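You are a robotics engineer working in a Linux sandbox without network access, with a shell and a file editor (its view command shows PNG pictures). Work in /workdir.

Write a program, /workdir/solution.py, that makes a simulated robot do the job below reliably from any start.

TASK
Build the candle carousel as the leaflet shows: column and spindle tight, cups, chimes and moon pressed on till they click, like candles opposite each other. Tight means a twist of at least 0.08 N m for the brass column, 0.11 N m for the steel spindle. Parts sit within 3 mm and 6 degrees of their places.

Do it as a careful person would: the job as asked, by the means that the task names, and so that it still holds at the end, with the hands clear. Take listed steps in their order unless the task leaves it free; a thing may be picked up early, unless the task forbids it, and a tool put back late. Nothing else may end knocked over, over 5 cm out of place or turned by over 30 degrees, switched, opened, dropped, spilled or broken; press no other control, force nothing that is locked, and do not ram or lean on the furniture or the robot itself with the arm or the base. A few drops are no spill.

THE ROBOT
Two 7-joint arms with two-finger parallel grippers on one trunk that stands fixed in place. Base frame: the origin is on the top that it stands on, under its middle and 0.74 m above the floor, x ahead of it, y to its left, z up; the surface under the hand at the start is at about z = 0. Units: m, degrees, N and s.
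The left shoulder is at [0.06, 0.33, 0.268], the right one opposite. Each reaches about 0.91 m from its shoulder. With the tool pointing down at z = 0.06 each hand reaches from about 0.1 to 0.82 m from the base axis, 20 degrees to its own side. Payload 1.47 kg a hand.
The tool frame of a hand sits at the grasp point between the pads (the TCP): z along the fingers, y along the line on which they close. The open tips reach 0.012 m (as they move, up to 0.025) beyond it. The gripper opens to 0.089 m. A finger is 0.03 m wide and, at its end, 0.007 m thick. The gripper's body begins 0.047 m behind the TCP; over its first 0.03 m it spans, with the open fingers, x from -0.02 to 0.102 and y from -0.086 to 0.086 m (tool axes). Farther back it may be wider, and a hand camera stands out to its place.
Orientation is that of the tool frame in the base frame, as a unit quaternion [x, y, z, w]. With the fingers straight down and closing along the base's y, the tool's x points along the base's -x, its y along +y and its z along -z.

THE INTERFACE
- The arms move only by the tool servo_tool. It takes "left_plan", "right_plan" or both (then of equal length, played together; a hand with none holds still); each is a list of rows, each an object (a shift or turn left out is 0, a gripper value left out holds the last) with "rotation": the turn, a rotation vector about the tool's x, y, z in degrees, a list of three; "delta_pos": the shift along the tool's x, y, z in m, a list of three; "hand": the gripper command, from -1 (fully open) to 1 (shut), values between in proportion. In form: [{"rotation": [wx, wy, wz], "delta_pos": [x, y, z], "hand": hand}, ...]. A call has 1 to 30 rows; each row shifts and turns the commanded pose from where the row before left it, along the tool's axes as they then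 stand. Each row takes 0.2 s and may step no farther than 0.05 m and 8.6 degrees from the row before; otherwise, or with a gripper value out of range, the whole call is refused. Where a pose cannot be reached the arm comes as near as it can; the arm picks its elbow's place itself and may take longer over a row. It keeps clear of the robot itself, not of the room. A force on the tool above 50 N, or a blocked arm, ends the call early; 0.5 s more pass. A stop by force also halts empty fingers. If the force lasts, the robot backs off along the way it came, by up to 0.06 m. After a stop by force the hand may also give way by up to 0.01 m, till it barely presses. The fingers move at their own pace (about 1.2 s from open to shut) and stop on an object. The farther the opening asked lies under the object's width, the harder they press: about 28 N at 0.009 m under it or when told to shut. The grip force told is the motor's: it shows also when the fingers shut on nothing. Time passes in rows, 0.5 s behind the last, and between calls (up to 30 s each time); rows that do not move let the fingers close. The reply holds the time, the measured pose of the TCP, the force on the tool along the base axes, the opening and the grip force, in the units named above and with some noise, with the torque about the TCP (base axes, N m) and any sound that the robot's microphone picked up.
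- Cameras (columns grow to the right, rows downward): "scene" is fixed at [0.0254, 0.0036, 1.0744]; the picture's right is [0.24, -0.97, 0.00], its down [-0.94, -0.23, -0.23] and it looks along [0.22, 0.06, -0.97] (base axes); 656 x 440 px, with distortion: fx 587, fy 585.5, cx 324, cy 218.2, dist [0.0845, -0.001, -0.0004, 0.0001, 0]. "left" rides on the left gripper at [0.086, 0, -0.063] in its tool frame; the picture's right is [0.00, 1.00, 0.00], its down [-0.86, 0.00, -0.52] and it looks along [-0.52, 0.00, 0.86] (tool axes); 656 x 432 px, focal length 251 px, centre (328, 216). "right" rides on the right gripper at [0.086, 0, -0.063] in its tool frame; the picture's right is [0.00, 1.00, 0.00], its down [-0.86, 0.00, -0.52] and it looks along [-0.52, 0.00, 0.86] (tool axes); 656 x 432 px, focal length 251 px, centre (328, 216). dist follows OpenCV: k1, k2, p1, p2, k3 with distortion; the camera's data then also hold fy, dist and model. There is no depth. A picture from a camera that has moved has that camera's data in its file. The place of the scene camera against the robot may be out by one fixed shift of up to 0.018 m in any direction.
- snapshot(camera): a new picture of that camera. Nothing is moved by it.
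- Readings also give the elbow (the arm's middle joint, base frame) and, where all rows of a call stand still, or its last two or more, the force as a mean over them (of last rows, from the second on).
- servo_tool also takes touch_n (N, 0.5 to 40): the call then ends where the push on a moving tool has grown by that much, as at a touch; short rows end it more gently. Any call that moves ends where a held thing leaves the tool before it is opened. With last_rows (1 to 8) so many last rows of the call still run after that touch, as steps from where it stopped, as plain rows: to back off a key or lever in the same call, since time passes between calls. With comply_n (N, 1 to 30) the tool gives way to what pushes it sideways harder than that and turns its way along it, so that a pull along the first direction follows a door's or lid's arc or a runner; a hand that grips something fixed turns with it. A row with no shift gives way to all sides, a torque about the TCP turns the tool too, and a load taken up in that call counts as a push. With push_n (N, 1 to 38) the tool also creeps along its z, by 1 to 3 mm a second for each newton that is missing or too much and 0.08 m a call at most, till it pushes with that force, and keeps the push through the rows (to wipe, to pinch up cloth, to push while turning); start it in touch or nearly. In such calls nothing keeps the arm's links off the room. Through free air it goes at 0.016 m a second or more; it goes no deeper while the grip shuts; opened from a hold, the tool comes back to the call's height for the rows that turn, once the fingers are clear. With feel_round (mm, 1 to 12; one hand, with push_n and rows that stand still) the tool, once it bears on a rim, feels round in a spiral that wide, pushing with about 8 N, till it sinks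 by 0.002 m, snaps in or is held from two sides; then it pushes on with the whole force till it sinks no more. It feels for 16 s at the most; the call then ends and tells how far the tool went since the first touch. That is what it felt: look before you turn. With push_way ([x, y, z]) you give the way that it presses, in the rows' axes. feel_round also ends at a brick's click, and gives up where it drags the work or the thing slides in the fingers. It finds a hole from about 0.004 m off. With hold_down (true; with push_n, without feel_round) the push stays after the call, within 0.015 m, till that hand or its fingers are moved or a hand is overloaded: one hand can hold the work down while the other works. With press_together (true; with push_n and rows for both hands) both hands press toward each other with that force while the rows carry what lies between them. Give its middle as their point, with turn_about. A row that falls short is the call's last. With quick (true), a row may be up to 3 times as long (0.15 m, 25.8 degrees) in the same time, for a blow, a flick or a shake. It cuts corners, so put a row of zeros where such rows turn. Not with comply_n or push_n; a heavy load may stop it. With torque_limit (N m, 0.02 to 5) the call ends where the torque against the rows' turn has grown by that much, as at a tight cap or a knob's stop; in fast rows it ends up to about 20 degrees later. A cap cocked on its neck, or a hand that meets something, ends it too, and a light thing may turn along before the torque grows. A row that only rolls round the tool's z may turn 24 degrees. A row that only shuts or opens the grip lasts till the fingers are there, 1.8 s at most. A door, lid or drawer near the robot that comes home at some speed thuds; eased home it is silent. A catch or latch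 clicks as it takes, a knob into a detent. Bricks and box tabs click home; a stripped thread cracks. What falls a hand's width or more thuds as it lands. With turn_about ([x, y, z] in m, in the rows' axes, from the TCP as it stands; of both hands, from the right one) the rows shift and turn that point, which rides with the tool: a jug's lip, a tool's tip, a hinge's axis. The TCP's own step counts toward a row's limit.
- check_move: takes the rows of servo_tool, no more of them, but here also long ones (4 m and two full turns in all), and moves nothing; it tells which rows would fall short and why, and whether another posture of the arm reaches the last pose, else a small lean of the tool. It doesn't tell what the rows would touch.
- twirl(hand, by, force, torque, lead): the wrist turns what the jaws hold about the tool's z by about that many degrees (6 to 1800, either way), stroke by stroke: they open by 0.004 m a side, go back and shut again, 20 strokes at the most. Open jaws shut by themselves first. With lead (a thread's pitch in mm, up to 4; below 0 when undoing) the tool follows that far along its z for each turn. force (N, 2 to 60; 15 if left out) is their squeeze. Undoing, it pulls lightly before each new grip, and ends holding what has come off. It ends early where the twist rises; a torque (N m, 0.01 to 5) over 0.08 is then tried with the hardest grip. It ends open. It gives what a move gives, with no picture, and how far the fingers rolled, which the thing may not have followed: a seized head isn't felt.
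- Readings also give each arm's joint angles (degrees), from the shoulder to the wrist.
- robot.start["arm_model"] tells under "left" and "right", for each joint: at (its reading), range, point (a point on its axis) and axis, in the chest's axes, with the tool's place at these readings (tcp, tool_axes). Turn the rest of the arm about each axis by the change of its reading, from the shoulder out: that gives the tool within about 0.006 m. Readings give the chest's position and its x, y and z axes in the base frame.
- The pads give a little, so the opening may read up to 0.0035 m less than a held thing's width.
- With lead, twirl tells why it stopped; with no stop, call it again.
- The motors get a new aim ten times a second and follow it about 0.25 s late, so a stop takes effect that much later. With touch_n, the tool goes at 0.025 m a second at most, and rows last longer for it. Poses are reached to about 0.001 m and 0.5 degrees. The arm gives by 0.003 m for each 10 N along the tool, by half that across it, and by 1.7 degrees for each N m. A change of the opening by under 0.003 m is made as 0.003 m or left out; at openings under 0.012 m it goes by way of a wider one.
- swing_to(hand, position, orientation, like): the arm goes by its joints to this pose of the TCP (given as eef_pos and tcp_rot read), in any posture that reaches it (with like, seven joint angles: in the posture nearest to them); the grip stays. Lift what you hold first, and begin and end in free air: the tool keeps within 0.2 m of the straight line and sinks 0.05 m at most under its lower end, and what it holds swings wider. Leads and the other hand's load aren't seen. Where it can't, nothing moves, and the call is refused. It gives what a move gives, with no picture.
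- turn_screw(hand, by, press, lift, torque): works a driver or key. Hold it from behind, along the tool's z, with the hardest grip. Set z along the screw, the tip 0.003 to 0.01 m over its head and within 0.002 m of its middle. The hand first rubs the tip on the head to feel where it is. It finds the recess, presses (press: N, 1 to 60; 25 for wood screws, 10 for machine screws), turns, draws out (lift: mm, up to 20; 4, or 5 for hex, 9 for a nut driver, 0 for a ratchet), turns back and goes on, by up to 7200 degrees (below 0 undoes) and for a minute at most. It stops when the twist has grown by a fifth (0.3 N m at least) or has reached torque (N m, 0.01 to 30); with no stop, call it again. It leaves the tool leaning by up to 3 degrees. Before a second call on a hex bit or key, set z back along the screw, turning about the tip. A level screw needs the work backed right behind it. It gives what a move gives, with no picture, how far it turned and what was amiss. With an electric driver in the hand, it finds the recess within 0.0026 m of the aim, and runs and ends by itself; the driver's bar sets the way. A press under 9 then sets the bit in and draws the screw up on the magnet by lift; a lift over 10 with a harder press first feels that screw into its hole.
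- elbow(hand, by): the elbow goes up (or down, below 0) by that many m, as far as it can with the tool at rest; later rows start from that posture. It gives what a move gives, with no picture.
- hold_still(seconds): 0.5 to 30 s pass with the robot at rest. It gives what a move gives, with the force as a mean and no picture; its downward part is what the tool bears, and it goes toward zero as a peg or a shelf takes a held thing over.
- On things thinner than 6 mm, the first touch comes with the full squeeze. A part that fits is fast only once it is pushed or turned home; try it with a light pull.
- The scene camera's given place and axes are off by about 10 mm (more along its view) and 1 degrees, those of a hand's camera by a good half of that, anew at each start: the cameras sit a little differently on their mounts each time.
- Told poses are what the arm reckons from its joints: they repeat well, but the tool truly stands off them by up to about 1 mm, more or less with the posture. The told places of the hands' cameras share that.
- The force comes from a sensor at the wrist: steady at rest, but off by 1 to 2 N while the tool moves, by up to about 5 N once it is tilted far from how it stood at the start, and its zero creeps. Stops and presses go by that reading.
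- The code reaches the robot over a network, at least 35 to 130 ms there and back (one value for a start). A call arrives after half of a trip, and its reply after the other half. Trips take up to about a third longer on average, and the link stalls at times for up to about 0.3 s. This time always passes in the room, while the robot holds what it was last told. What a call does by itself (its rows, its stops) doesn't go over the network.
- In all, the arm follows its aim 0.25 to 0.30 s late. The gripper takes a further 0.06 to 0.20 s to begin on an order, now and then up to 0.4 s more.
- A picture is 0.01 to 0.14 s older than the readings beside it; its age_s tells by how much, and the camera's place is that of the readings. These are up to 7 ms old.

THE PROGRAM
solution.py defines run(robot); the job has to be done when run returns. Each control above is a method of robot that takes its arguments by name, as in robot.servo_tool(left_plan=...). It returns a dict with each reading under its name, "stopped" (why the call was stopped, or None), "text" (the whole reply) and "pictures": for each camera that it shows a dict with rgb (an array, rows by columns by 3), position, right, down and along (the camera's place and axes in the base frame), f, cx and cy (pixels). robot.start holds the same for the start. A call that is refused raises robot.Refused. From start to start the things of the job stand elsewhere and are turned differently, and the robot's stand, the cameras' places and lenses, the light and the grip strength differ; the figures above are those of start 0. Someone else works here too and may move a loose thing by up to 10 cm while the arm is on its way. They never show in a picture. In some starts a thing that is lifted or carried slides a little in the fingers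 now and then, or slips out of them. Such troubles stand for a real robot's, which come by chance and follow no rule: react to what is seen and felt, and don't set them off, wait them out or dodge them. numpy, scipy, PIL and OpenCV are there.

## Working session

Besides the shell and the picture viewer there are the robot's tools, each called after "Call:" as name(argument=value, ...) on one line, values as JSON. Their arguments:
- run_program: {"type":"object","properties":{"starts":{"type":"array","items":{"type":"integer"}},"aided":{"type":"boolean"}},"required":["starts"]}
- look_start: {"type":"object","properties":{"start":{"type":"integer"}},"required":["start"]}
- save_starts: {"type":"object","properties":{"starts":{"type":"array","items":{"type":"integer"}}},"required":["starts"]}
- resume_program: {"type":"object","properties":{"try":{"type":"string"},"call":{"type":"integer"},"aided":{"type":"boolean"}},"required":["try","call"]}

Start 0 reads:
time: 0.0
left_eef_pos: [0.3975, 0.4235, 0.2914]
left_tcp_rot: [0.0, 1.0, 0.0, 0.0]
left_contact_force: [0.0, 0.0, 0.0]
left_moment: [0.0, 0.0, 0.0]
left_opening: 0.0887
left_gripper_force: 0.0
left_joint angles: [-41.7, -27.2, 21.5, 130.4, 10.0, 75.4, 155.0]
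left_elbow: [0.0049, 0.2552, 0.5511]
right_eef_pos: [0.463, -0.0022, 0.2418]
right_tcp_rot: [0.0, 1.0, 0.0, 0.0]
right_contact_force: [0.0, 0.0, 0.0]
right_moment: [0.0, 0.0, 0.0]
right_opening: 0.0887
right_gripper_force: 0.0
right_joint angles: [29.4, 9.1, 10.4, 103.7, -1.8, 67.3, -139.6]
right_elbow: [0.1399, -0.2741, 0.5489]
chest position: [-0.0001, -0.0002, 0.2679]
chest axes: [[1.0, 0.0, 0.0], [0.0, 1.0, 0.0], [0.0, 0.0, 1.0]]
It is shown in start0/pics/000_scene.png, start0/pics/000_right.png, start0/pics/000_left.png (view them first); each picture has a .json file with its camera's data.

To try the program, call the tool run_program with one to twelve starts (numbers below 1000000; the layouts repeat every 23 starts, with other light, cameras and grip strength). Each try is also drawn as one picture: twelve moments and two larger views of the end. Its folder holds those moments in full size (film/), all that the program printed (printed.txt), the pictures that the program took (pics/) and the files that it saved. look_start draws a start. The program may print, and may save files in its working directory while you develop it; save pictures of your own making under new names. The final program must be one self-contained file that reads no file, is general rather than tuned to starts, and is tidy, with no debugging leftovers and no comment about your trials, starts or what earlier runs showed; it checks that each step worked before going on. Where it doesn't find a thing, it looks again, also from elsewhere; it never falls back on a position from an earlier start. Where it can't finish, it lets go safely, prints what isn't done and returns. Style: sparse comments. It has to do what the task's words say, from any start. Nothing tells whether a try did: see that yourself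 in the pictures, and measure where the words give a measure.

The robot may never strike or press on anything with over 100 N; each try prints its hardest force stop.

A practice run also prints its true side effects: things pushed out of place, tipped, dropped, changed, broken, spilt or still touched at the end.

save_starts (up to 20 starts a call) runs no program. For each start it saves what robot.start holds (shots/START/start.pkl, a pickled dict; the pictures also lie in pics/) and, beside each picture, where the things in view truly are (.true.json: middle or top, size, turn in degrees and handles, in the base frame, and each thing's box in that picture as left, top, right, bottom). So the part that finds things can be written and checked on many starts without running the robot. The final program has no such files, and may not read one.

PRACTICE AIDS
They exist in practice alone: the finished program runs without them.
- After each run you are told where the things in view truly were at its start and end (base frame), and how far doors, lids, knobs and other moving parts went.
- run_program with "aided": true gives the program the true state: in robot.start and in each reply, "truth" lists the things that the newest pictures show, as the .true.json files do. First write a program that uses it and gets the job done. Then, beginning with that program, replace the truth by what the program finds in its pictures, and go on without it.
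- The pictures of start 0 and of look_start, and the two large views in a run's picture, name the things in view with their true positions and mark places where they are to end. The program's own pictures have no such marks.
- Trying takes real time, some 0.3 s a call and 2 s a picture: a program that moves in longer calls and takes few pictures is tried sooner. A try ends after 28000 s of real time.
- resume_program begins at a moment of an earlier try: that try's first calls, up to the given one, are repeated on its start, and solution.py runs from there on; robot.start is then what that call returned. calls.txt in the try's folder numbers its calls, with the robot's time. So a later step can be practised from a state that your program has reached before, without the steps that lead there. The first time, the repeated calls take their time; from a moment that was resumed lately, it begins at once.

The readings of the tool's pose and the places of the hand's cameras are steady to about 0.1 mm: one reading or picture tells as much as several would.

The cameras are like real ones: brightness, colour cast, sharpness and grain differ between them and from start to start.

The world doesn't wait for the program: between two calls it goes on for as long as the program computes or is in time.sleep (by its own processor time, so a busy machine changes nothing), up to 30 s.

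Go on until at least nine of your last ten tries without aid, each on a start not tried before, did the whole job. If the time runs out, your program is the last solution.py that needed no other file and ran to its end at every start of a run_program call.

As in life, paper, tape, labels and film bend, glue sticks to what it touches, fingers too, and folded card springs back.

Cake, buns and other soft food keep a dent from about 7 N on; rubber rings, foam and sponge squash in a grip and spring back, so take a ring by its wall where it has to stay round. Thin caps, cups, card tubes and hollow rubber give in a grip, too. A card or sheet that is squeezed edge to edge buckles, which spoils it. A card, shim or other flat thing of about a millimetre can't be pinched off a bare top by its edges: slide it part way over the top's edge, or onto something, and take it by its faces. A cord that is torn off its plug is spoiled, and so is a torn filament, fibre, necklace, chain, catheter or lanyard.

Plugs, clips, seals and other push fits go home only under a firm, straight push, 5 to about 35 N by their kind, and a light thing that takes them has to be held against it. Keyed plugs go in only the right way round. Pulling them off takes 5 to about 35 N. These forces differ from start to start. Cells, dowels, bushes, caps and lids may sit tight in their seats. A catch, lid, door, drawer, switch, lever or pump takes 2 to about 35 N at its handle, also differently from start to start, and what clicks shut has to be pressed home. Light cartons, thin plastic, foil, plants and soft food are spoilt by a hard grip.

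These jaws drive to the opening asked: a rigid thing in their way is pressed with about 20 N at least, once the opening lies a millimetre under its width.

```bash
cd /workdir; ls -laR . | head -50; cat start0/pics/*.json; nproc; free -g; python3 -c "import numpy, scipy, cv2, PIL; print(numpy.__version__, scipy.__version__, cv2.__version__, PIL.__version__)"; pip list 2>/dev/null
```

```text
.:
total 16
drwxr-xr-x  4 agent agent 4096 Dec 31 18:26 .
drwxr-xr-x 22 root  root  4096 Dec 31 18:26 ..
drwxr-xr-x  2 agent agent 4096 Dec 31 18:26 pics
drwxr-xr-x  3 agent agent 4096 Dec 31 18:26 start0

./pics:
total 8
drwxr-xr-x 2 agent agent 4096 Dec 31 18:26 .
drwxr-xr-x 4 agent agent 4096 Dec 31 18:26 ..

./start0:
total 12
drwxr-xr-x 3 agent agent 4096 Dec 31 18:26 .
drwxr-xr-x 4 agent agent 4096 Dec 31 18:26 ..
drwxr-xr-x 2 agent agent 4096 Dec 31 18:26 pics

./start0/pics:
total 1108
drwxr-xr-x 2 agent agent   4096 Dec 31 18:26 .
drwxr-xr-x 3 agent agent   4096 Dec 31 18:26 ..
-rw-r--r-- 1 agent agent    196 Jan  1  1970 000_left.json
-rw-r--r-- 1 agent agent 336616 Jan  1  1970 000_left.png
-rw-r--r-- 1 agent agent    197 Jan  1  1970 000_right.json
-rw-r--r-- 1 agent agent 357151 Jan  1  1970 000_right.png
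-rw-r--r-- 1 agent agent    273 Jan  1  1970 000_scene.json
-rw-r--r-- 1 agent agent 412902 Jan  1  1970 000_scene.png
{"position": [0.3114, 0.4235, 0.3554], "right": [-0.0008, 1.0, -0.0008], "down": [0.8551, 0.0011, 0.5184], "along": [0.5184, -0.0003, -0.8551], "f": 251.2, "cx": 328.0, "cy": 216.0, "age_s": 0.04}{"position": [0.3767, -0.0022, 0.3032], "right": [-0.0003, 1.0, -0.0011], "down": [0.8552, 0.0008, 0.5184], "along": [0.5184, -0.0008, -0.8552], "f": 251.2, "cx": 328.0, "cy": 216.0, "age_s": 0.04}{"position": [0.0254, 0.0036, 1.0744], "right": [0.2375, -0.9714, 0.0], "down": [-0.945, -0.231, -0.2315], "along": [0.2248, 0.055, -0.9728], "f": 587.0, "cx": 324.0, "cy": 218.2, "fy": 585.5, "dist": [0.0845, -0.001, -0.0004, 0.0001, 0], "model": "radial", "age_s": 0.028}2
               total        used        free      shared  buff/cache   available
Mem:               3           0           3           0           0           3
Swap:              0           0           0
2.3.5 1.16.1 4.12.0 12.3.0
```

View /workdir/start0/pics/000_scene.png

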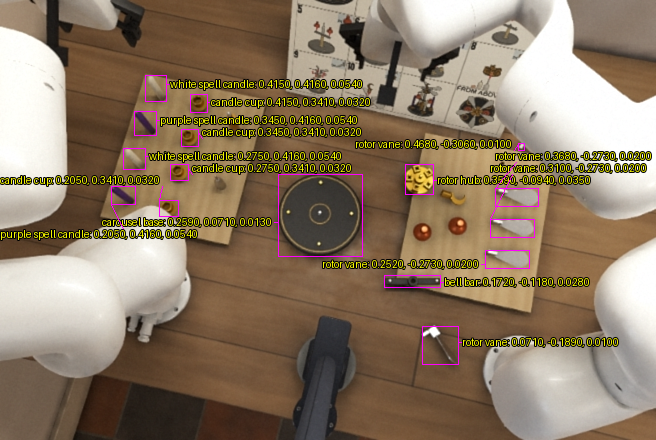

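View /workdir/start0/pics/000_right.png

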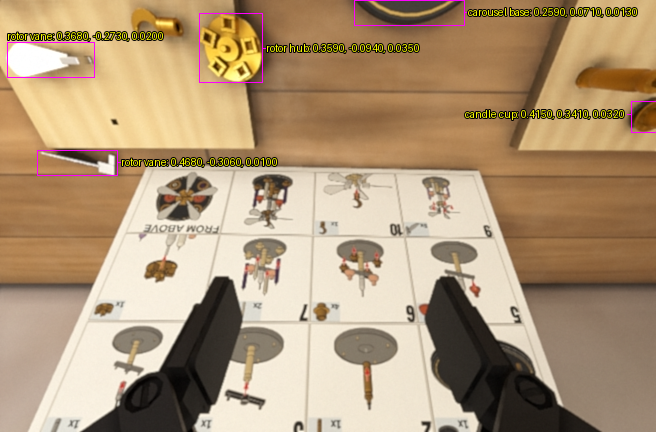

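View /workdir/start0/pics/000_left.png

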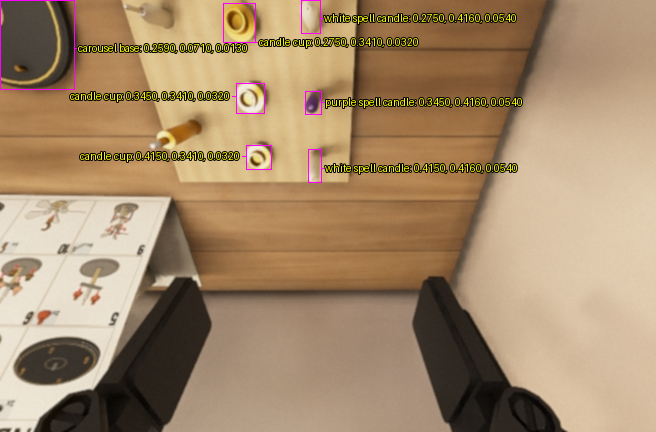

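Call:
save_starts(starts=[0,1,2,3,4,5,6,7,8,9,10,11])

```text
shots/0: start.pkl, pics/000_scene.true.json, pics/000_right.true.json, pics/000_left.true.json
shots/1: start.pkl, pics/000_scene.true.json, pics/000_right.true.json, pics/000_left.true.json
shots/2: start.pkl, pics/000_scene.true.json, pics/000_right.true.json, pics/000_left.true.json
shots/3: start.pkl, pics/000_scene.true.json, pics/000_right.true.json, pics/000_left.true.json
shots/4: start.pkl, pics/000_scene.true.json, pics/000_right.true.json, pics/000_left.true.json
shots/5: start.pkl, pics/000_scene.true.json, pics/000_right.true.json, pics/000_left.true.json
shots/6: start.pkl, pics/000_scene.true.json, pics/000_right.true.json, pics/000_left.true.json
shots/7: start.pkl, pics/000_scene.true.json, pics/000_right.true.json, pics/000_left.true.json
shots/8: start.pkl, pics/000_scene.true.json, pics/000_right.true.json, pics/000_left.true.json
shots/9: start.pkl, pics/000_scene.true.json, pics/000_right.true.json, pics/000_left.true.json
shots/10: start.pkl, pics/000_scene.true.json, pics/000_right.true.json, pics/000_left.true.json
shots/11: start.pkl, pics/000_scene.true.json, pics/000_right.true.json, pics/000_left.true.json
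```

Call:
look_start(start=1)

```text
time: 0.0
left_eef_pos: [0.4482, 0.2902, 0.2699]
left_tcp_rot: [-0.001, 1.0, 0.0, 0.0]
left_contact_force: [0.0, 0.0, 0.0]
left_moment: [0.0, 0.0, 0.0]
left_opening: 0.0888
left_gripper_force: 0.0
left_joint angles: [74.3, -34.0, -55.6, 125.6, -28.3, 76.9, -149.3]
left_elbow: [0.0639, 0.4762, 0.528]
right_eef_pos: [0.3656, -0.1407, 0.3151]
right_tcp_rot: [0.0, 1.0, 0.0, -0.001]
right_contact_force: [0.0, 0.0, 0.0]
right_moment: [0.0, 0.0, 0.0]
right_opening: 0.0888
right_gripper_force: 0.0
right_joint angles: [62.7, -26.1, -24.8, 125.1, -10.8, 79.1, -137.8]
right_elbow: [0.04, -0.4168, 0.5521]
chest position: [-0.0, 0.0, 0.2682]
chest axes: [[1.0, 0.0004, 0.0], [-0.0004, 1.0, 0.0], [0.0, 0.0, 1.0]]
pictures: runs/002_start1/pics/000_scene.png, runs/002_start1/pics/000_right.png, runs/002_start1/pics/000_left.png
```

Call:
save_starts(starts=[12,13,14,15,16,17,18,19,20,21,22])

```text
shots/12: start.pkl, pics/000_scene.true.json, pics/000_right.true.json, pics/000_left.true.json
shots/13: start.pkl, pics/000_scene.true.json, pics/000_right.true.json, pics/000_left.true.json
shots/14: start.pkl, pics/000_scene.true.json, pics/000_right.true.json, pics/000_left.true.json
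shots/15: start.pkl, pics/000_scene.true.json, pics/000_right.true.json, pics/000_left.true.json
shots/16: start.pkl, pics/000_scene.true.json, pics/000_right.true.json, pics/000_left.true.json
shots/17: start.pkl, pics/000_scene.true.json, pics/000_right.true.json, pics/000_left.true.json
shots/18: start.pkl, pics/000_scene.true.json, pics/000_right.true.json, pics/000_left.true.json
shots/19: start.pkl, pics/000_scene.true.json, pics/000_right.true.json, pics/000_left.true.json
shots/20: start.pkl, pics/000_scene.true.json, pics/000_right.true.json, pics/000_left.true.json
shots/21: start.pkl, pics/000_scene.true.json, pics/000_right.true.json, pics/000_left.true.json
shots/22: start.pkl, pics/000_scene.true.json, pics/000_right.true.json, pics/000_left.true.json
```

```bash
cd /workdir; ls -R shots/0 runs; cat shots/0/pics/000_scene.true.json; echo; cat shots/0/pics/000_right.true.json; echo; cat shots/0/pics/000_left.true.json; python3 -c "
import pickle
d=pickle.load(open('shots/0/start.pkl','rb'))
for k,v in d.items():
    if k=='pictures':
        for c,p in v.items(): print(c,{a:(b if a!='rgb' else b.shape) for a,b in p.items()})
    else: print(k,v)
"
```

```text
runs:
002_start1

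runs/002_start1:
pics

runs/002_start1/pics:
000_left.json
000_left.png
000_right.json
000_right.png
000_scene.json
000_scene.png

shots/0:
pics
start.pkl

shots/0/pics:
000_left.json
000_left.png
000_left.true.json
000_right.json
000_right.png
000_right.true.json
000_scene.json
000_scene.png
000_scene.true.json
{"time_s": 0.0, "things": [{"name": "carousel base", "centre": [0.259, 0.071, 0.013], "size": [0.156, 0.156, 0.025], "yaw": -34.0, "tilt": 0, "foot_top_z": [0.0, 0.025], "box": [278, 174, 362, 256]}, {"name": "purple spell candle", "centre": [0.205, 0.416, 0.054], "size": [0.013, 0.013, 0.1], "yaw": -90.0, "tilt": 0, "foot_top_z": [0.004, 0.104], "box": [111, 186, 135, 204]}, {"name": "white spell candle", "centre": [0.275, 0.416, 0.054], "size": [0.013, 0.013, 0.1], "yaw": -90.0, "tilt": 0, "foot_top_z": [0.004, 0.104], "box": [123, 148, 145, 169]}, {"name": "purple spell candle", "centre": [0.345, 0.416, 0.054], "size": [0.013, 0.013, 0.1], "yaw": -90.0, "tilt": 0, "foot_top_z": [0.004, 0.104], "box": [134, 111, 156, 135]}, {"name": "white spell candle", "centre": [0.415, 0.416, 0.054], "size": [0.013, 0.013, 0.1], "yaw": -90.0, "tilt": 0, "foot_top_z": [0.004, 0.104], "box": [145, 75, 166, 101]}, {"name": "bell bar", "centre": [0.172, -0.118, 0.028], "size": [0.098, 0.017, 0.019], "yaw": 103.0, "tilt": 0, "foot_top_z": [0.018, 0.037], "box": [384, 275, 440, 287]}, {"name": "rotor hub", "centre": [0.359, -0.094, 0.035], "size": [0.053, 0.05, 0.034], "yaw": -27.0, "tilt": 0, "foot_top_z": [0.018, 0.052], "box": [405, 164, 433, 194]}, {"name": "rotor vane", "centre": [0.071, -0.189, 0.01], "size": [0.074, 0.028, 0.029], "yaw": -135.0, "tilt": 90, "foot_top_z": [-0.011, 0.031], "box": [422, 326, 458, 364]}, {"name": "rotor vane", "centre": [0.252, -0.273, 0.02], "size":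 [0.074, 0.028, 0.029], "yaw": -90.0, "tilt": 3, "foot_top_z": [0.004, 0.036], "box": [485, 250, 529, 268]}, {"name": "rotor vane", "centre": [0.31, -0.273, 0.02], "size": [0.074, 0.028, 0.029], "yaw": -90.0, "tilt": 3, "foot_top_z": [0.004, 0.036], "box": [490, 219, 534, 237]}, {"name": "rotor vane", "centre": [0.368, -0.273, 0.02], "size": [0.074, 0.028, 0.029], "yaw": -90.0, "tilt": 3, "foot_top_z": [0.004, 0.036], "box": [495, 188, 538, 206]}, {"name": "rotor vane", "centre": [0.468, -0.306, 0.01], "size": [0.074, 0.028, 0.029], "yaw": -113.0, "tilt": 90, "foot_top_z": [-0.011, 0.031], "box": [518, 143, 524, 150]}, {"name": "candle cup", "centre": [0.205, 0.341, 0.032], "size": [0.032, 0.032, 0.028], "yaw": -90.0, "tilt": 0, "foot_top_z": [0.018, 0.046], "box": [159, 200, 178, 216]}, {"name": "candle cup", "centre": [0.275, 0.341, 0.032], "size": [0.032, 0.032, 0.028], "yaw": -90.0, "tilt": 0, "foot_top_z": [0.018, 0.046], "box": [170, 164, 188, 180]}, {"name": "candle cup", "centre": [0.345, 0.341, 0.032], "size": [0.032, 0.032, 0.028], "yaw": -90.0, "tilt": 0, "foot_top_z": [0.018, 0.046], "box": [181, 129, 198, 146]}, {"name": "candle cup", "centre": [0.415, 0.341, 0.032], "size": [0.032, 0.032, 0.028], "yaw": -90.0, "tilt": 0, "foot_top_z": [0.018, 0.046], "box": [190, 94, 207, 112]}]}
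{"time_s": 0.0, "things": [{"name": "carousel base", "centre": [0.259, 0.071, 0.013], "size": [0.156, 0.156, 0.025], "yaw": -34.0, "tilt": 0, "foot_top_z": [0.0, 0.025], "box": [354, 0, 464, 25]}, {"name": "purple spell candle", "centre": [0.205, 0.416, 0.054], "size": [0.013, 0.013, 0.1], "yaw": -90.0, "tilt": 0, "foot_top_z": [0.004, 0.104]}, {"name": "white spell candle", "centre": [0.275, 0.416, 0.054], "size": [0.013, 0.013, 0.1], "yaw": -90.0, "tilt": 0, "foot_top_z": [0.004, 0.104]}, {"name": "purple spell candle", "centre": [0.345, 0.416, 0.054], "size": [0.013, 0.013, 0.1], "yaw": -90.0, "tilt": 0, "foot_top_z": [0.004, 0.104]}, {"name": "white spell candle", "centre": [0.415, 0.416, 0.054], "size": [0.013, 0.013, 0.1], "yaw": -90.0, "tilt": 0, "foot_top_z": [0.004, 0.104]}, {"name": "bell bar", "centre": [0.172, -0.118, 0.028], "size": [0.098, 0.017, 0.019], "yaw": 103.0, "tilt": 0, "foot_top_z": [0.018, 0.037]}, {"name": "rotor hub", "centre": [0.359, -0.094, 0.035], "size": [0.053, 0.05, 0.034], "yaw": -27.0, "tilt": 0, "foot_top_z": [0.018, 0.052], "box": [199, 13, 262, 82]}, {"name": "rotor vane", "centre": [0.071, -0.189, 0.01], "size": [0.074, 0.028, 0.029], "yaw": -135.0, "tilt": 90, "foot_top_z": [-0.011, 0.031]}, {"name": "rotor vane", "centre": [0.252, -0.273, 0.02], "size": [0.074, 0.028, 0.029], "yaw": -90.0, "tilt": 3, "foot_top_z": [0.004, 0.036]}, {"name": "rotor vane", "centre": [0.31, -0.273, 0.02], "size": [0.074, 0.028, 0.029], "yaw": -90.0, "tilt": 3, "foot_top_z": [0.004, 0.036]}, {"name": "rotor vane", "centre": [0.368, -0.273, 0.02], "size": [0.074, 0.028, 0.029], "yaw": -90.0, "tilt": 3, "foot_top_z": [0.004, 0.036], "box": [7, 42, 94, 77]}, {"name": "rotor vane", "centre": [0.468, -0.306, 0.01], "size": [0.074, 0.028, 0.029], "yaw": -113.0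, "tilt": 90, "foot_top_z": [-0.011, 0.031], "box": [37, 150, 117, 175]}, {"name": "candle cup", "centre": [0.205, 0.341, 0.032], "size": [0.032, 0.032, 0.028], "yaw": -90.0, "tilt": 0, "foot_top_z": [0.018, 0.046]}, {"name": "candle cup", "centre": [0.275, 0.341, 0.032], "size": [0.032, 0.032, 0.028], "yaw": -90.0, "tilt": 0, "foot_top_z": [0.018, 0.046]}, {"name": "candle cup", "centre": [0.345, 0.341, 0.032], "size": [0.032, 0.032, 0.028], "yaw": -90.0, "tilt": 0, "foot_top_z": [0.018, 0.046]}, {"name": "candle cup", "centre": [0.415, 0.341, 0.032], "size": [0.032, 0.032, 0.028], "yaw": -90.0, "tilt": 0, "foot_top_z": [0.018, 0.046], "box": [631, 101, 656, 132]}]}
{"time_s": 0.0, "things": [{"name": "carousel base", "centre": [0.259, 0.071, 0.013], "size": [0.156, 0.156, 0.025], "yaw": -34.0, "tilt": 0, "foot_top_z": [0.0, 0.025], "box": [0, 0, 74, 89]}, {"name": "purple spell candle", "centre": [0.205, 0.416, 0.054], "size": [0.013, 0.013, 0.1], "yaw": -90.0, "tilt": 0, "foot_top_z": [0.004, 0.104]}, {"name": "white spell candle", "centre": [0.275, 0.416, 0.054], "size": [0.013, 0.013, 0.1], "yaw": -90.0, "tilt": 0, "foot_top_z": [0.004, 0.104], "box": [301, 0, 320, 33]}, {"name": "purple spell candle", "centre": [0.345, 0.416, 0.054], "size": [0.013, 0.013, 0.1], "yaw": -90.0, "tilt": 0, "foot_top_z": [0.004, 0.104], "box": [305, 91, 321, 114]}, {"name": "white spell candle", "centre": [0.415, 0.416, 0.054], "size": [0.013, 0.013, 0.1], "yaw": -90.0, "tilt": 0, "foot_top_z": [0.004, 0.104], "box": [308, 149, 321, 182]}, {"name": "bell bar", "centre": [0.172, -0.118, 0.028], "size": [0.098, 0.017, 0.019], "yaw": 103.0, "tilt": 0, "foot_top_z": [0.018, 0.037]}, {"name": "rotor hub", "centre": [0.359, -0.094, 0.035], "size": [0.053, 0.05, 0.034], "yaw": -27.0, "tilt":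 0, "foot_top_z": [0.018, 0.052]}, {"name": "rotor vane", "centre": [0.071, -0.189, 0.01], "size": [0.074, 0.028, 0.029], "yaw": -135.0, "tilt": 90, "foot_top_z": [-0.011, 0.031]}, {"name": "rotor vane", "centre": [0.252, -0.273, 0.02], "size": [0.074, 0.028, 0.029], "yaw": -90.0, "tilt": 3, "foot_top_z": [0.004, 0.036]}, {"name": "rotor vane", "centre": [0.31, -0.273, 0.02], "size": [0.074, 0.028, 0.029], "yaw": -90.0, "tilt": 3, "foot_top_z": [0.004, 0.036]}, {"name": "rotor vane", "centre": [0.368, -0.273, 0.02], "size": [0.074, 0.028, 0.029], "yaw": -90.0, "tilt": 3, "foot_top_z": [0.004, 0.036]}, {"name": "rotor vane", "centre": [0.468, -0.306, 0.01], "size": [0.074, 0.028, 0.029], "yaw": -113.0, "tilt": 90, "foot_top_z": [-0.011, 0.031]}, {"name": "candle cup", "centre": [0.205, 0.341, 0.032], "size": [0.032, 0.032, 0.028], "yaw": -90.0, "tilt": 0, "foot_top_z": [0.018, 0.046]}, {"name": "candle cup", "centre": [0.275, 0.341, 0.032], "size": [0.032, 0.032, 0.028], "yaw": -90.0, "tilt": 0, "foot_top_z": [0.018, 0.046], "box": [223, 3, 255, 42]}, {"name": "candle cup", "centre": [0.345, 0.341, 0.032], "size": [0.032, 0.032, 0.028], "yaw": -90.0, "tilt": 0, "foot_top_z": [0.018, 0.046], "box": [236, 83, 264, 113]}, {"name": "candle cup", "centre": [0.415, 0.341, 0.032], "size": [0.032, 0.032, 0.028], "yaw": -90.0, "tilt": 0, "foot_top_z": [0.018, 0.046], "box": [246, 145, 271, 169]}]}stopped None
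text time: 0.0
left_eef_pos: [0.3975, 0.4235, 0.2914]
left_tcp_rot: [0.0, 1.0, 0.0, 0.0]
left_contact_force: [0.0, 0.0, 0.0]
left_moment: [0.0, 0.0, 0.0]
left_opening: 0.0887
left_gripper_force: 0.0
left_joint angles: [-41.7, -27.2, 21.5, 130.4, 10.0, 75.4, 155.0]
left_elbow: [0.0049, 0.2552, 0.5511]
right_eef_pos: [0.463, -0.0022, 0.2418]
right_tcp_rot: [0.0, 1.0, 0.0, 0.0]
right_contact_force: [0.0, 0.0, 0.0]
right_moment: [0.0, 0.0, 0.0]
right_opening: 0.0887
right_gripper_force: 0.0
right_joint angles: [29.4, 9.1, 10.4, 103.7, -1.8, 67.3, -139.6]
right_elbow: [0.1399, -0.2741, 0.5489]
chest position: [-0.0001, -0.0002, 0.2679]
chest axes: [[1.0, 0.0, 0.0], [0.0, 1.0, 0.0], [0.0, 0.0, 1.0]]
time 0.0
left_eef_pos [0.3975, 0.4235, 0.2914]
left_tcp_rot [0.0, 1.0, 0.0, 0.0]
left_contact_force [0.0, 0.0, 0.0]
left_moment [0.0, 0.0, 0.0]
left_opening 0.0887
left_gripper_force 0.0
left_joint angles [-41.7, -27.2, 21.5, 130.4, 10.0, 75.4, 155.0]
left_elbow [0.0049, 0.2552, 0.5511]
right_eef_pos [0.463, -0.0022, 0.2418]
right_tcp_rot [0.0, 1.0, 0.0, 0.0]
right_contact_force [0.0, 0.0, 0.0]
right_moment [0.0, 0.0, 0.0]
right_opening 0.0887
right_gripper_force 0.0
right_joint angles [29.4, 9.1, 10.4, 103.7, -1.8, 67.3, -139.6]
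right_elbow [0.1399, -0.2741, 0.5489]
chest position [-0.0001, -0.0002, 0.2679]
chest axes [[1.0, 0.0, 0.0], [0.0, 1.0, 0.0], [0.0, 0.0, 1.0]]
scene {'position': array([0.0254, 0.0036, 1.0744]), 'right': array([ 0.2375, -0.9714,  0.    ]), 'down': array([-0.945 , -0.231 , -0.2315]), 'along': array([ 0.2248,  0.055 , -0.9728]), 'f': 587.0, 'cx': 324.0, 'cy': 218.2, 'fy': 585.5, 'dist': array([ 0.0845, -0.001 , -0.0004,  0.0001,  0.    ]), 'model': 'radial', 'age_s': 0.028, 'rgb': (440, 656, 3)}
right {'position': array([ 0.3767, -0.0022,  0.3032]), 'right': array([-3.0e-04,  1.0e+00, -1.1e-03]), 'down': array([8.552e-01, 8.000e-04, 5.184e-01]), 'along': array([ 5.184e-01, -8.000e-04, -8.552e-01]), 'f': 251.2, 'cx': 328.0, 'cy': 216.0, 'age_s': 0.04, 'rgb': (432, 656, 3)}
left {'position': array([0.3114, 0.4235, 0.3554]), 'right': array([-8.e-04,  1.e+00, -8.e-04]), 'down': array([0.8551, 0.0011, 0.5184]), 'along': array([ 5.184e-01, -3.000e-04, -8.551e-01]), 'f': 251.2, 'cx': 328.0, 'cy': 216.0, 'age_s': 0.04, 'rgb': (432, 656, 3)}
arm_model {'left': {'at': [-41.74, -27.22, 21.48, 130.41, 9.97, 75.37, 155.03], 'range': [[-175.0, 175.0], [-116.0, 118.0], [-175.0, 175.0], [-3.0, 181.0], [-175.0, 175.0], [-95.0, 178.0], [-175.0, 175.0]], 'point': [[0.06, 0.33, 0.0], [0.06, 0.33, 0.0], [-0.04, 0.2408, 0.2606], [0.0052, 0.2554, 0.2829], [0.3287, 0.3913, 0.2704], [0.3287, 0.3913, 0.2704], [0.3976, 0.4235, 0.1734]], 'axis': [[0.0, 0.0, -1.0], [-0.6657, 0.7462, 0.0], [0.3413, 0.3045, -0.8893], [-0.3765, 0.9112, 0.1675], [-0.877, -0.4088, 0.2524], [-0.4224, 0.9064, 0.0], [-0.0002, -0.0001, 1.0]], 'slides': [False, False, False, False, False, False, False], 'tcp': [0.3977, 0.4235, 0.0236], 'tool_axes': [[-1.0, -0.0003, -0.0002], [-0.0003, 1.0, 0.0001], [0.0002, 0.0001, -1.0]]}, 'right':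 {'at': [29.44, 9.11, 10.4, 103.72, -1.8, 67.34, -139.56], 'range': [[-175.0, 175.0], [-116.0, 118.0], [-175.0, 175.0], [-3.0, 181.0], [-175.0, 175.0], [-95.0, 178.0], [-175.0, 175.0]], 'point': [[0.06, -0.33, 0.0], [0.06, -0.33, 0.0], [0.1004, -0.3072, 0.2893], [0.1402, -0.2739, 0.2812], [0.4051, -0.0515, 0.2206], [0.4051, -0.0515, 0.2206], [0.463, -0.0023, 0.1235]], 'axis': [[0.0, 0.0, 1.0], [-0.4916, 0.8708, 0.0], [0.138, 0.0779, 0.9874], [-0.6387, 0.7689, 0.0286], [0.7026, 0.598, -0.3856], [-0.6483, 0.7614, -0.0004], [0.0001, -0.0005, -1.0]], 'slides': [False, False, False, False, False, False, False], 'tcp': [0.463, -0.0024, -0.0263], 'tool_axes': [[-1.0, 0.0005, -0.0001], [0.0005, 1.0, -0.0005], [0.0001, -0.0005, -1.0]]}}
```

View /workdir/runs/002_start1/pics/000_scene.png

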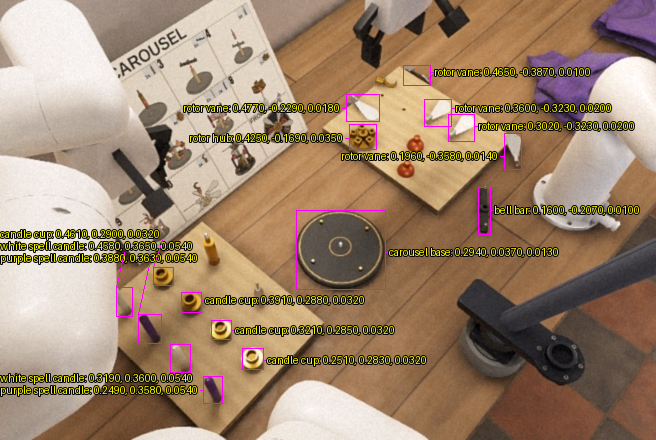

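```bash
cd /workdir; mkdir -p dev/v; cat > dev/sheet.py <<'E'
import cv2, numpy as np, sys
def sheet(files, out, cols=2, scale=1.0, labels=None):
    ims=[cv2.imread(f) if isinstance(f,str) else f for f in files]
    h=max(i.shape[0] for i in ims); w=max(i.shape[1] for i in ims)
    rows=(len(ims)+cols-1)//cols
    S=np.zeros((rows*h,cols*w,3),np.uint8)
    for k,i in enumerate(ims):
        i=i.copy()
        if labels: cv2.putText(i,str(labels[k]),(5,20),0,0.7,(0,255,0),2)
        S[k//cols*h:k//cols*h+i.shape[0],k%cols*w:k%cols*w+i.shape[1]]=i
    if scale!=1: S=cv2.resize(S,None,fx=scale,fy=scale,interpolation=cv2.INTER_AREA if scale<1 else cv2.INTER_CUBIC)
    cv2.imwrite(out,S)
E
python3 -c "
import sys; sys.path.insert(0,'dev')
from sheet import *
for a in range(0,23,6):
    r=list(range(a,min(a+6,23)))
    sheet([f'shots/{i}/pics/000_scene.png' for i in r],f'dev/v/sc{a}.png',cols=3,labels=r)
import json
for i in range(23):
    t=json.load(open(f'shots/{i}/pics/000_scene.true.json'))['things']
    print(i, [(x['name'][:9]+x['name'][-3:],x['centre'],int(x['yaw']),x['tilt']) for x in t if 'vane' in x['name'] or 'bar' in x['name'] or 'base' in x['name'] or 'hub' in x['name']] if i<4 else '', len(t), set(x['name'] for x in t)-{'carousel base','bell bar','rotor hub','rotor vane','candle cup'})
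"
```

```text
0 [('carousel ase', [0.259, 0.071, 0.013], -34, 0), ('bell barbar', [0.172, -0.118, 0.028], 103, 0), ('rotor hubhub', [0.359, -0.094, 0.035], -27, 0), ('rotor vanane', [0.071, -0.189, 0.01], -135, 90), ('rotor vanane', [0.252, -0.273, 0.02], -90, 3), ('rotor vanane', [0.31, -0.273, 0.02], -90, 3), ('rotor vanane', [0.368, -0.273, 0.02], -90, 3), ('rotor vanane', [0.468, -0.306, 0.01], -113, 90)] 16 {'purple spell candle', 'white spell candle'}
1 [('carousel ase', [0.294, 0.037, 0.013], 124, 0), ('bell barbar', [0.16, -0.207, 0.01], -54, 0), ('rotor hubhub', [0.425, -0.169, 0.035], -96, 0), ('rotor vanane', [0.196, -0.358, 0.014], -48, 29), ('rotor vanane', [0.302, -0.323, 0.02], -90, 3), ('rotor vanane', [0.36, -0.323, 0.02], -90, 3), ('rotor vanane', [0.465, -0.387, 0.01], 167, 90), ('rotor vanane', [0.477, -0.229, 0.018], 180, 27)] 16 {'purple spell candle', 'white spell candle'}
2 [('carousel ase', [0.335, -0.08, 0.013], 13, 0), ('bell barbar', [0.197, -0.24, 0.01], 64, 0), ('rotor hubhub', [0.402, -0.253, 0.035], 66, 0), ('rotor vanane', [0.302, -0.423, 0.02], -90, 3), ('rotor vanane', [0.36, -0.423, 0.02], -90, 3), ('rotor vanane', [0.418, -0.423, 0.02], -90, 3), ('rotor vanane', [0.476, -0.423, 0.02], -90, 3)] 16 {'brass column', 'purple spell candle', 'white spell candle'}
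3 [('carousel ase', [0.333, 0.035, 0.013], 100, 0), ('bell barbar', [0.172, -0.204, 0.019], 149, 12), ('rotor hubhub', [0.416, -0.167, 0.035], 170, 0), ('rotor vanane', [0.171, -0.332, 0.01], -139, 90), ('rotor vanane', [0.3, -0.31, 0.02], -90, 3), ('rotor vanane', [0.358, -0.309, 0.02], -90, 3), ('rotor vanane', [0.416, -0.308, 0.02], -89, 3), ('rotor vanane', [0.498, -0.32, 0.014], 127, 29)] 16 {'purple spell candle', 'white spell candle'}
4  16 {'brass column', 'purple spell candle', 'white spell candle', 'steel spindle'}
5  16 {'brass column', 'purple spell candle', 'white spell candle'}
6  16 {'purple spell candle', 'white spell candle'}
7  16 {'brass column', 'purple spell candle', 'white spell candle'}
8  16 {'purple spell candle', 'white spell candle'}
9  16 {'purple spell candle', 'white spell candle'}
10  16 {'brass column', 'purple spell candle', 'white spell candle'}
11  16 {'brass column', 'purple spell candle', 'white spell candle'}
12  16 {'purple spell candle', 'white spell candle'}
13  16 {'brass column', 'purple spell candle', 'white spell candle', 'steel spindle'}
14  16 {'purple spell candle', 'white spell candle'}
15  16 {'purple spell candle', 'white spell candle'}
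16  16 {'purple spell candle', 'white spell candle'}
17  16 {'brass column', 'purple spell candle', 'white spell candle'}
18  16 {'purple spell candle', 'white spell candle'}
19  16 {'purple spell candle', 'white spell candle'}
20  16 {'purple spell candle', 'white spell candle'}
21  16 {'purple spell candle', 'white spell candle'}
22  16 {'purple spell candle', 'white spell candle'}
```

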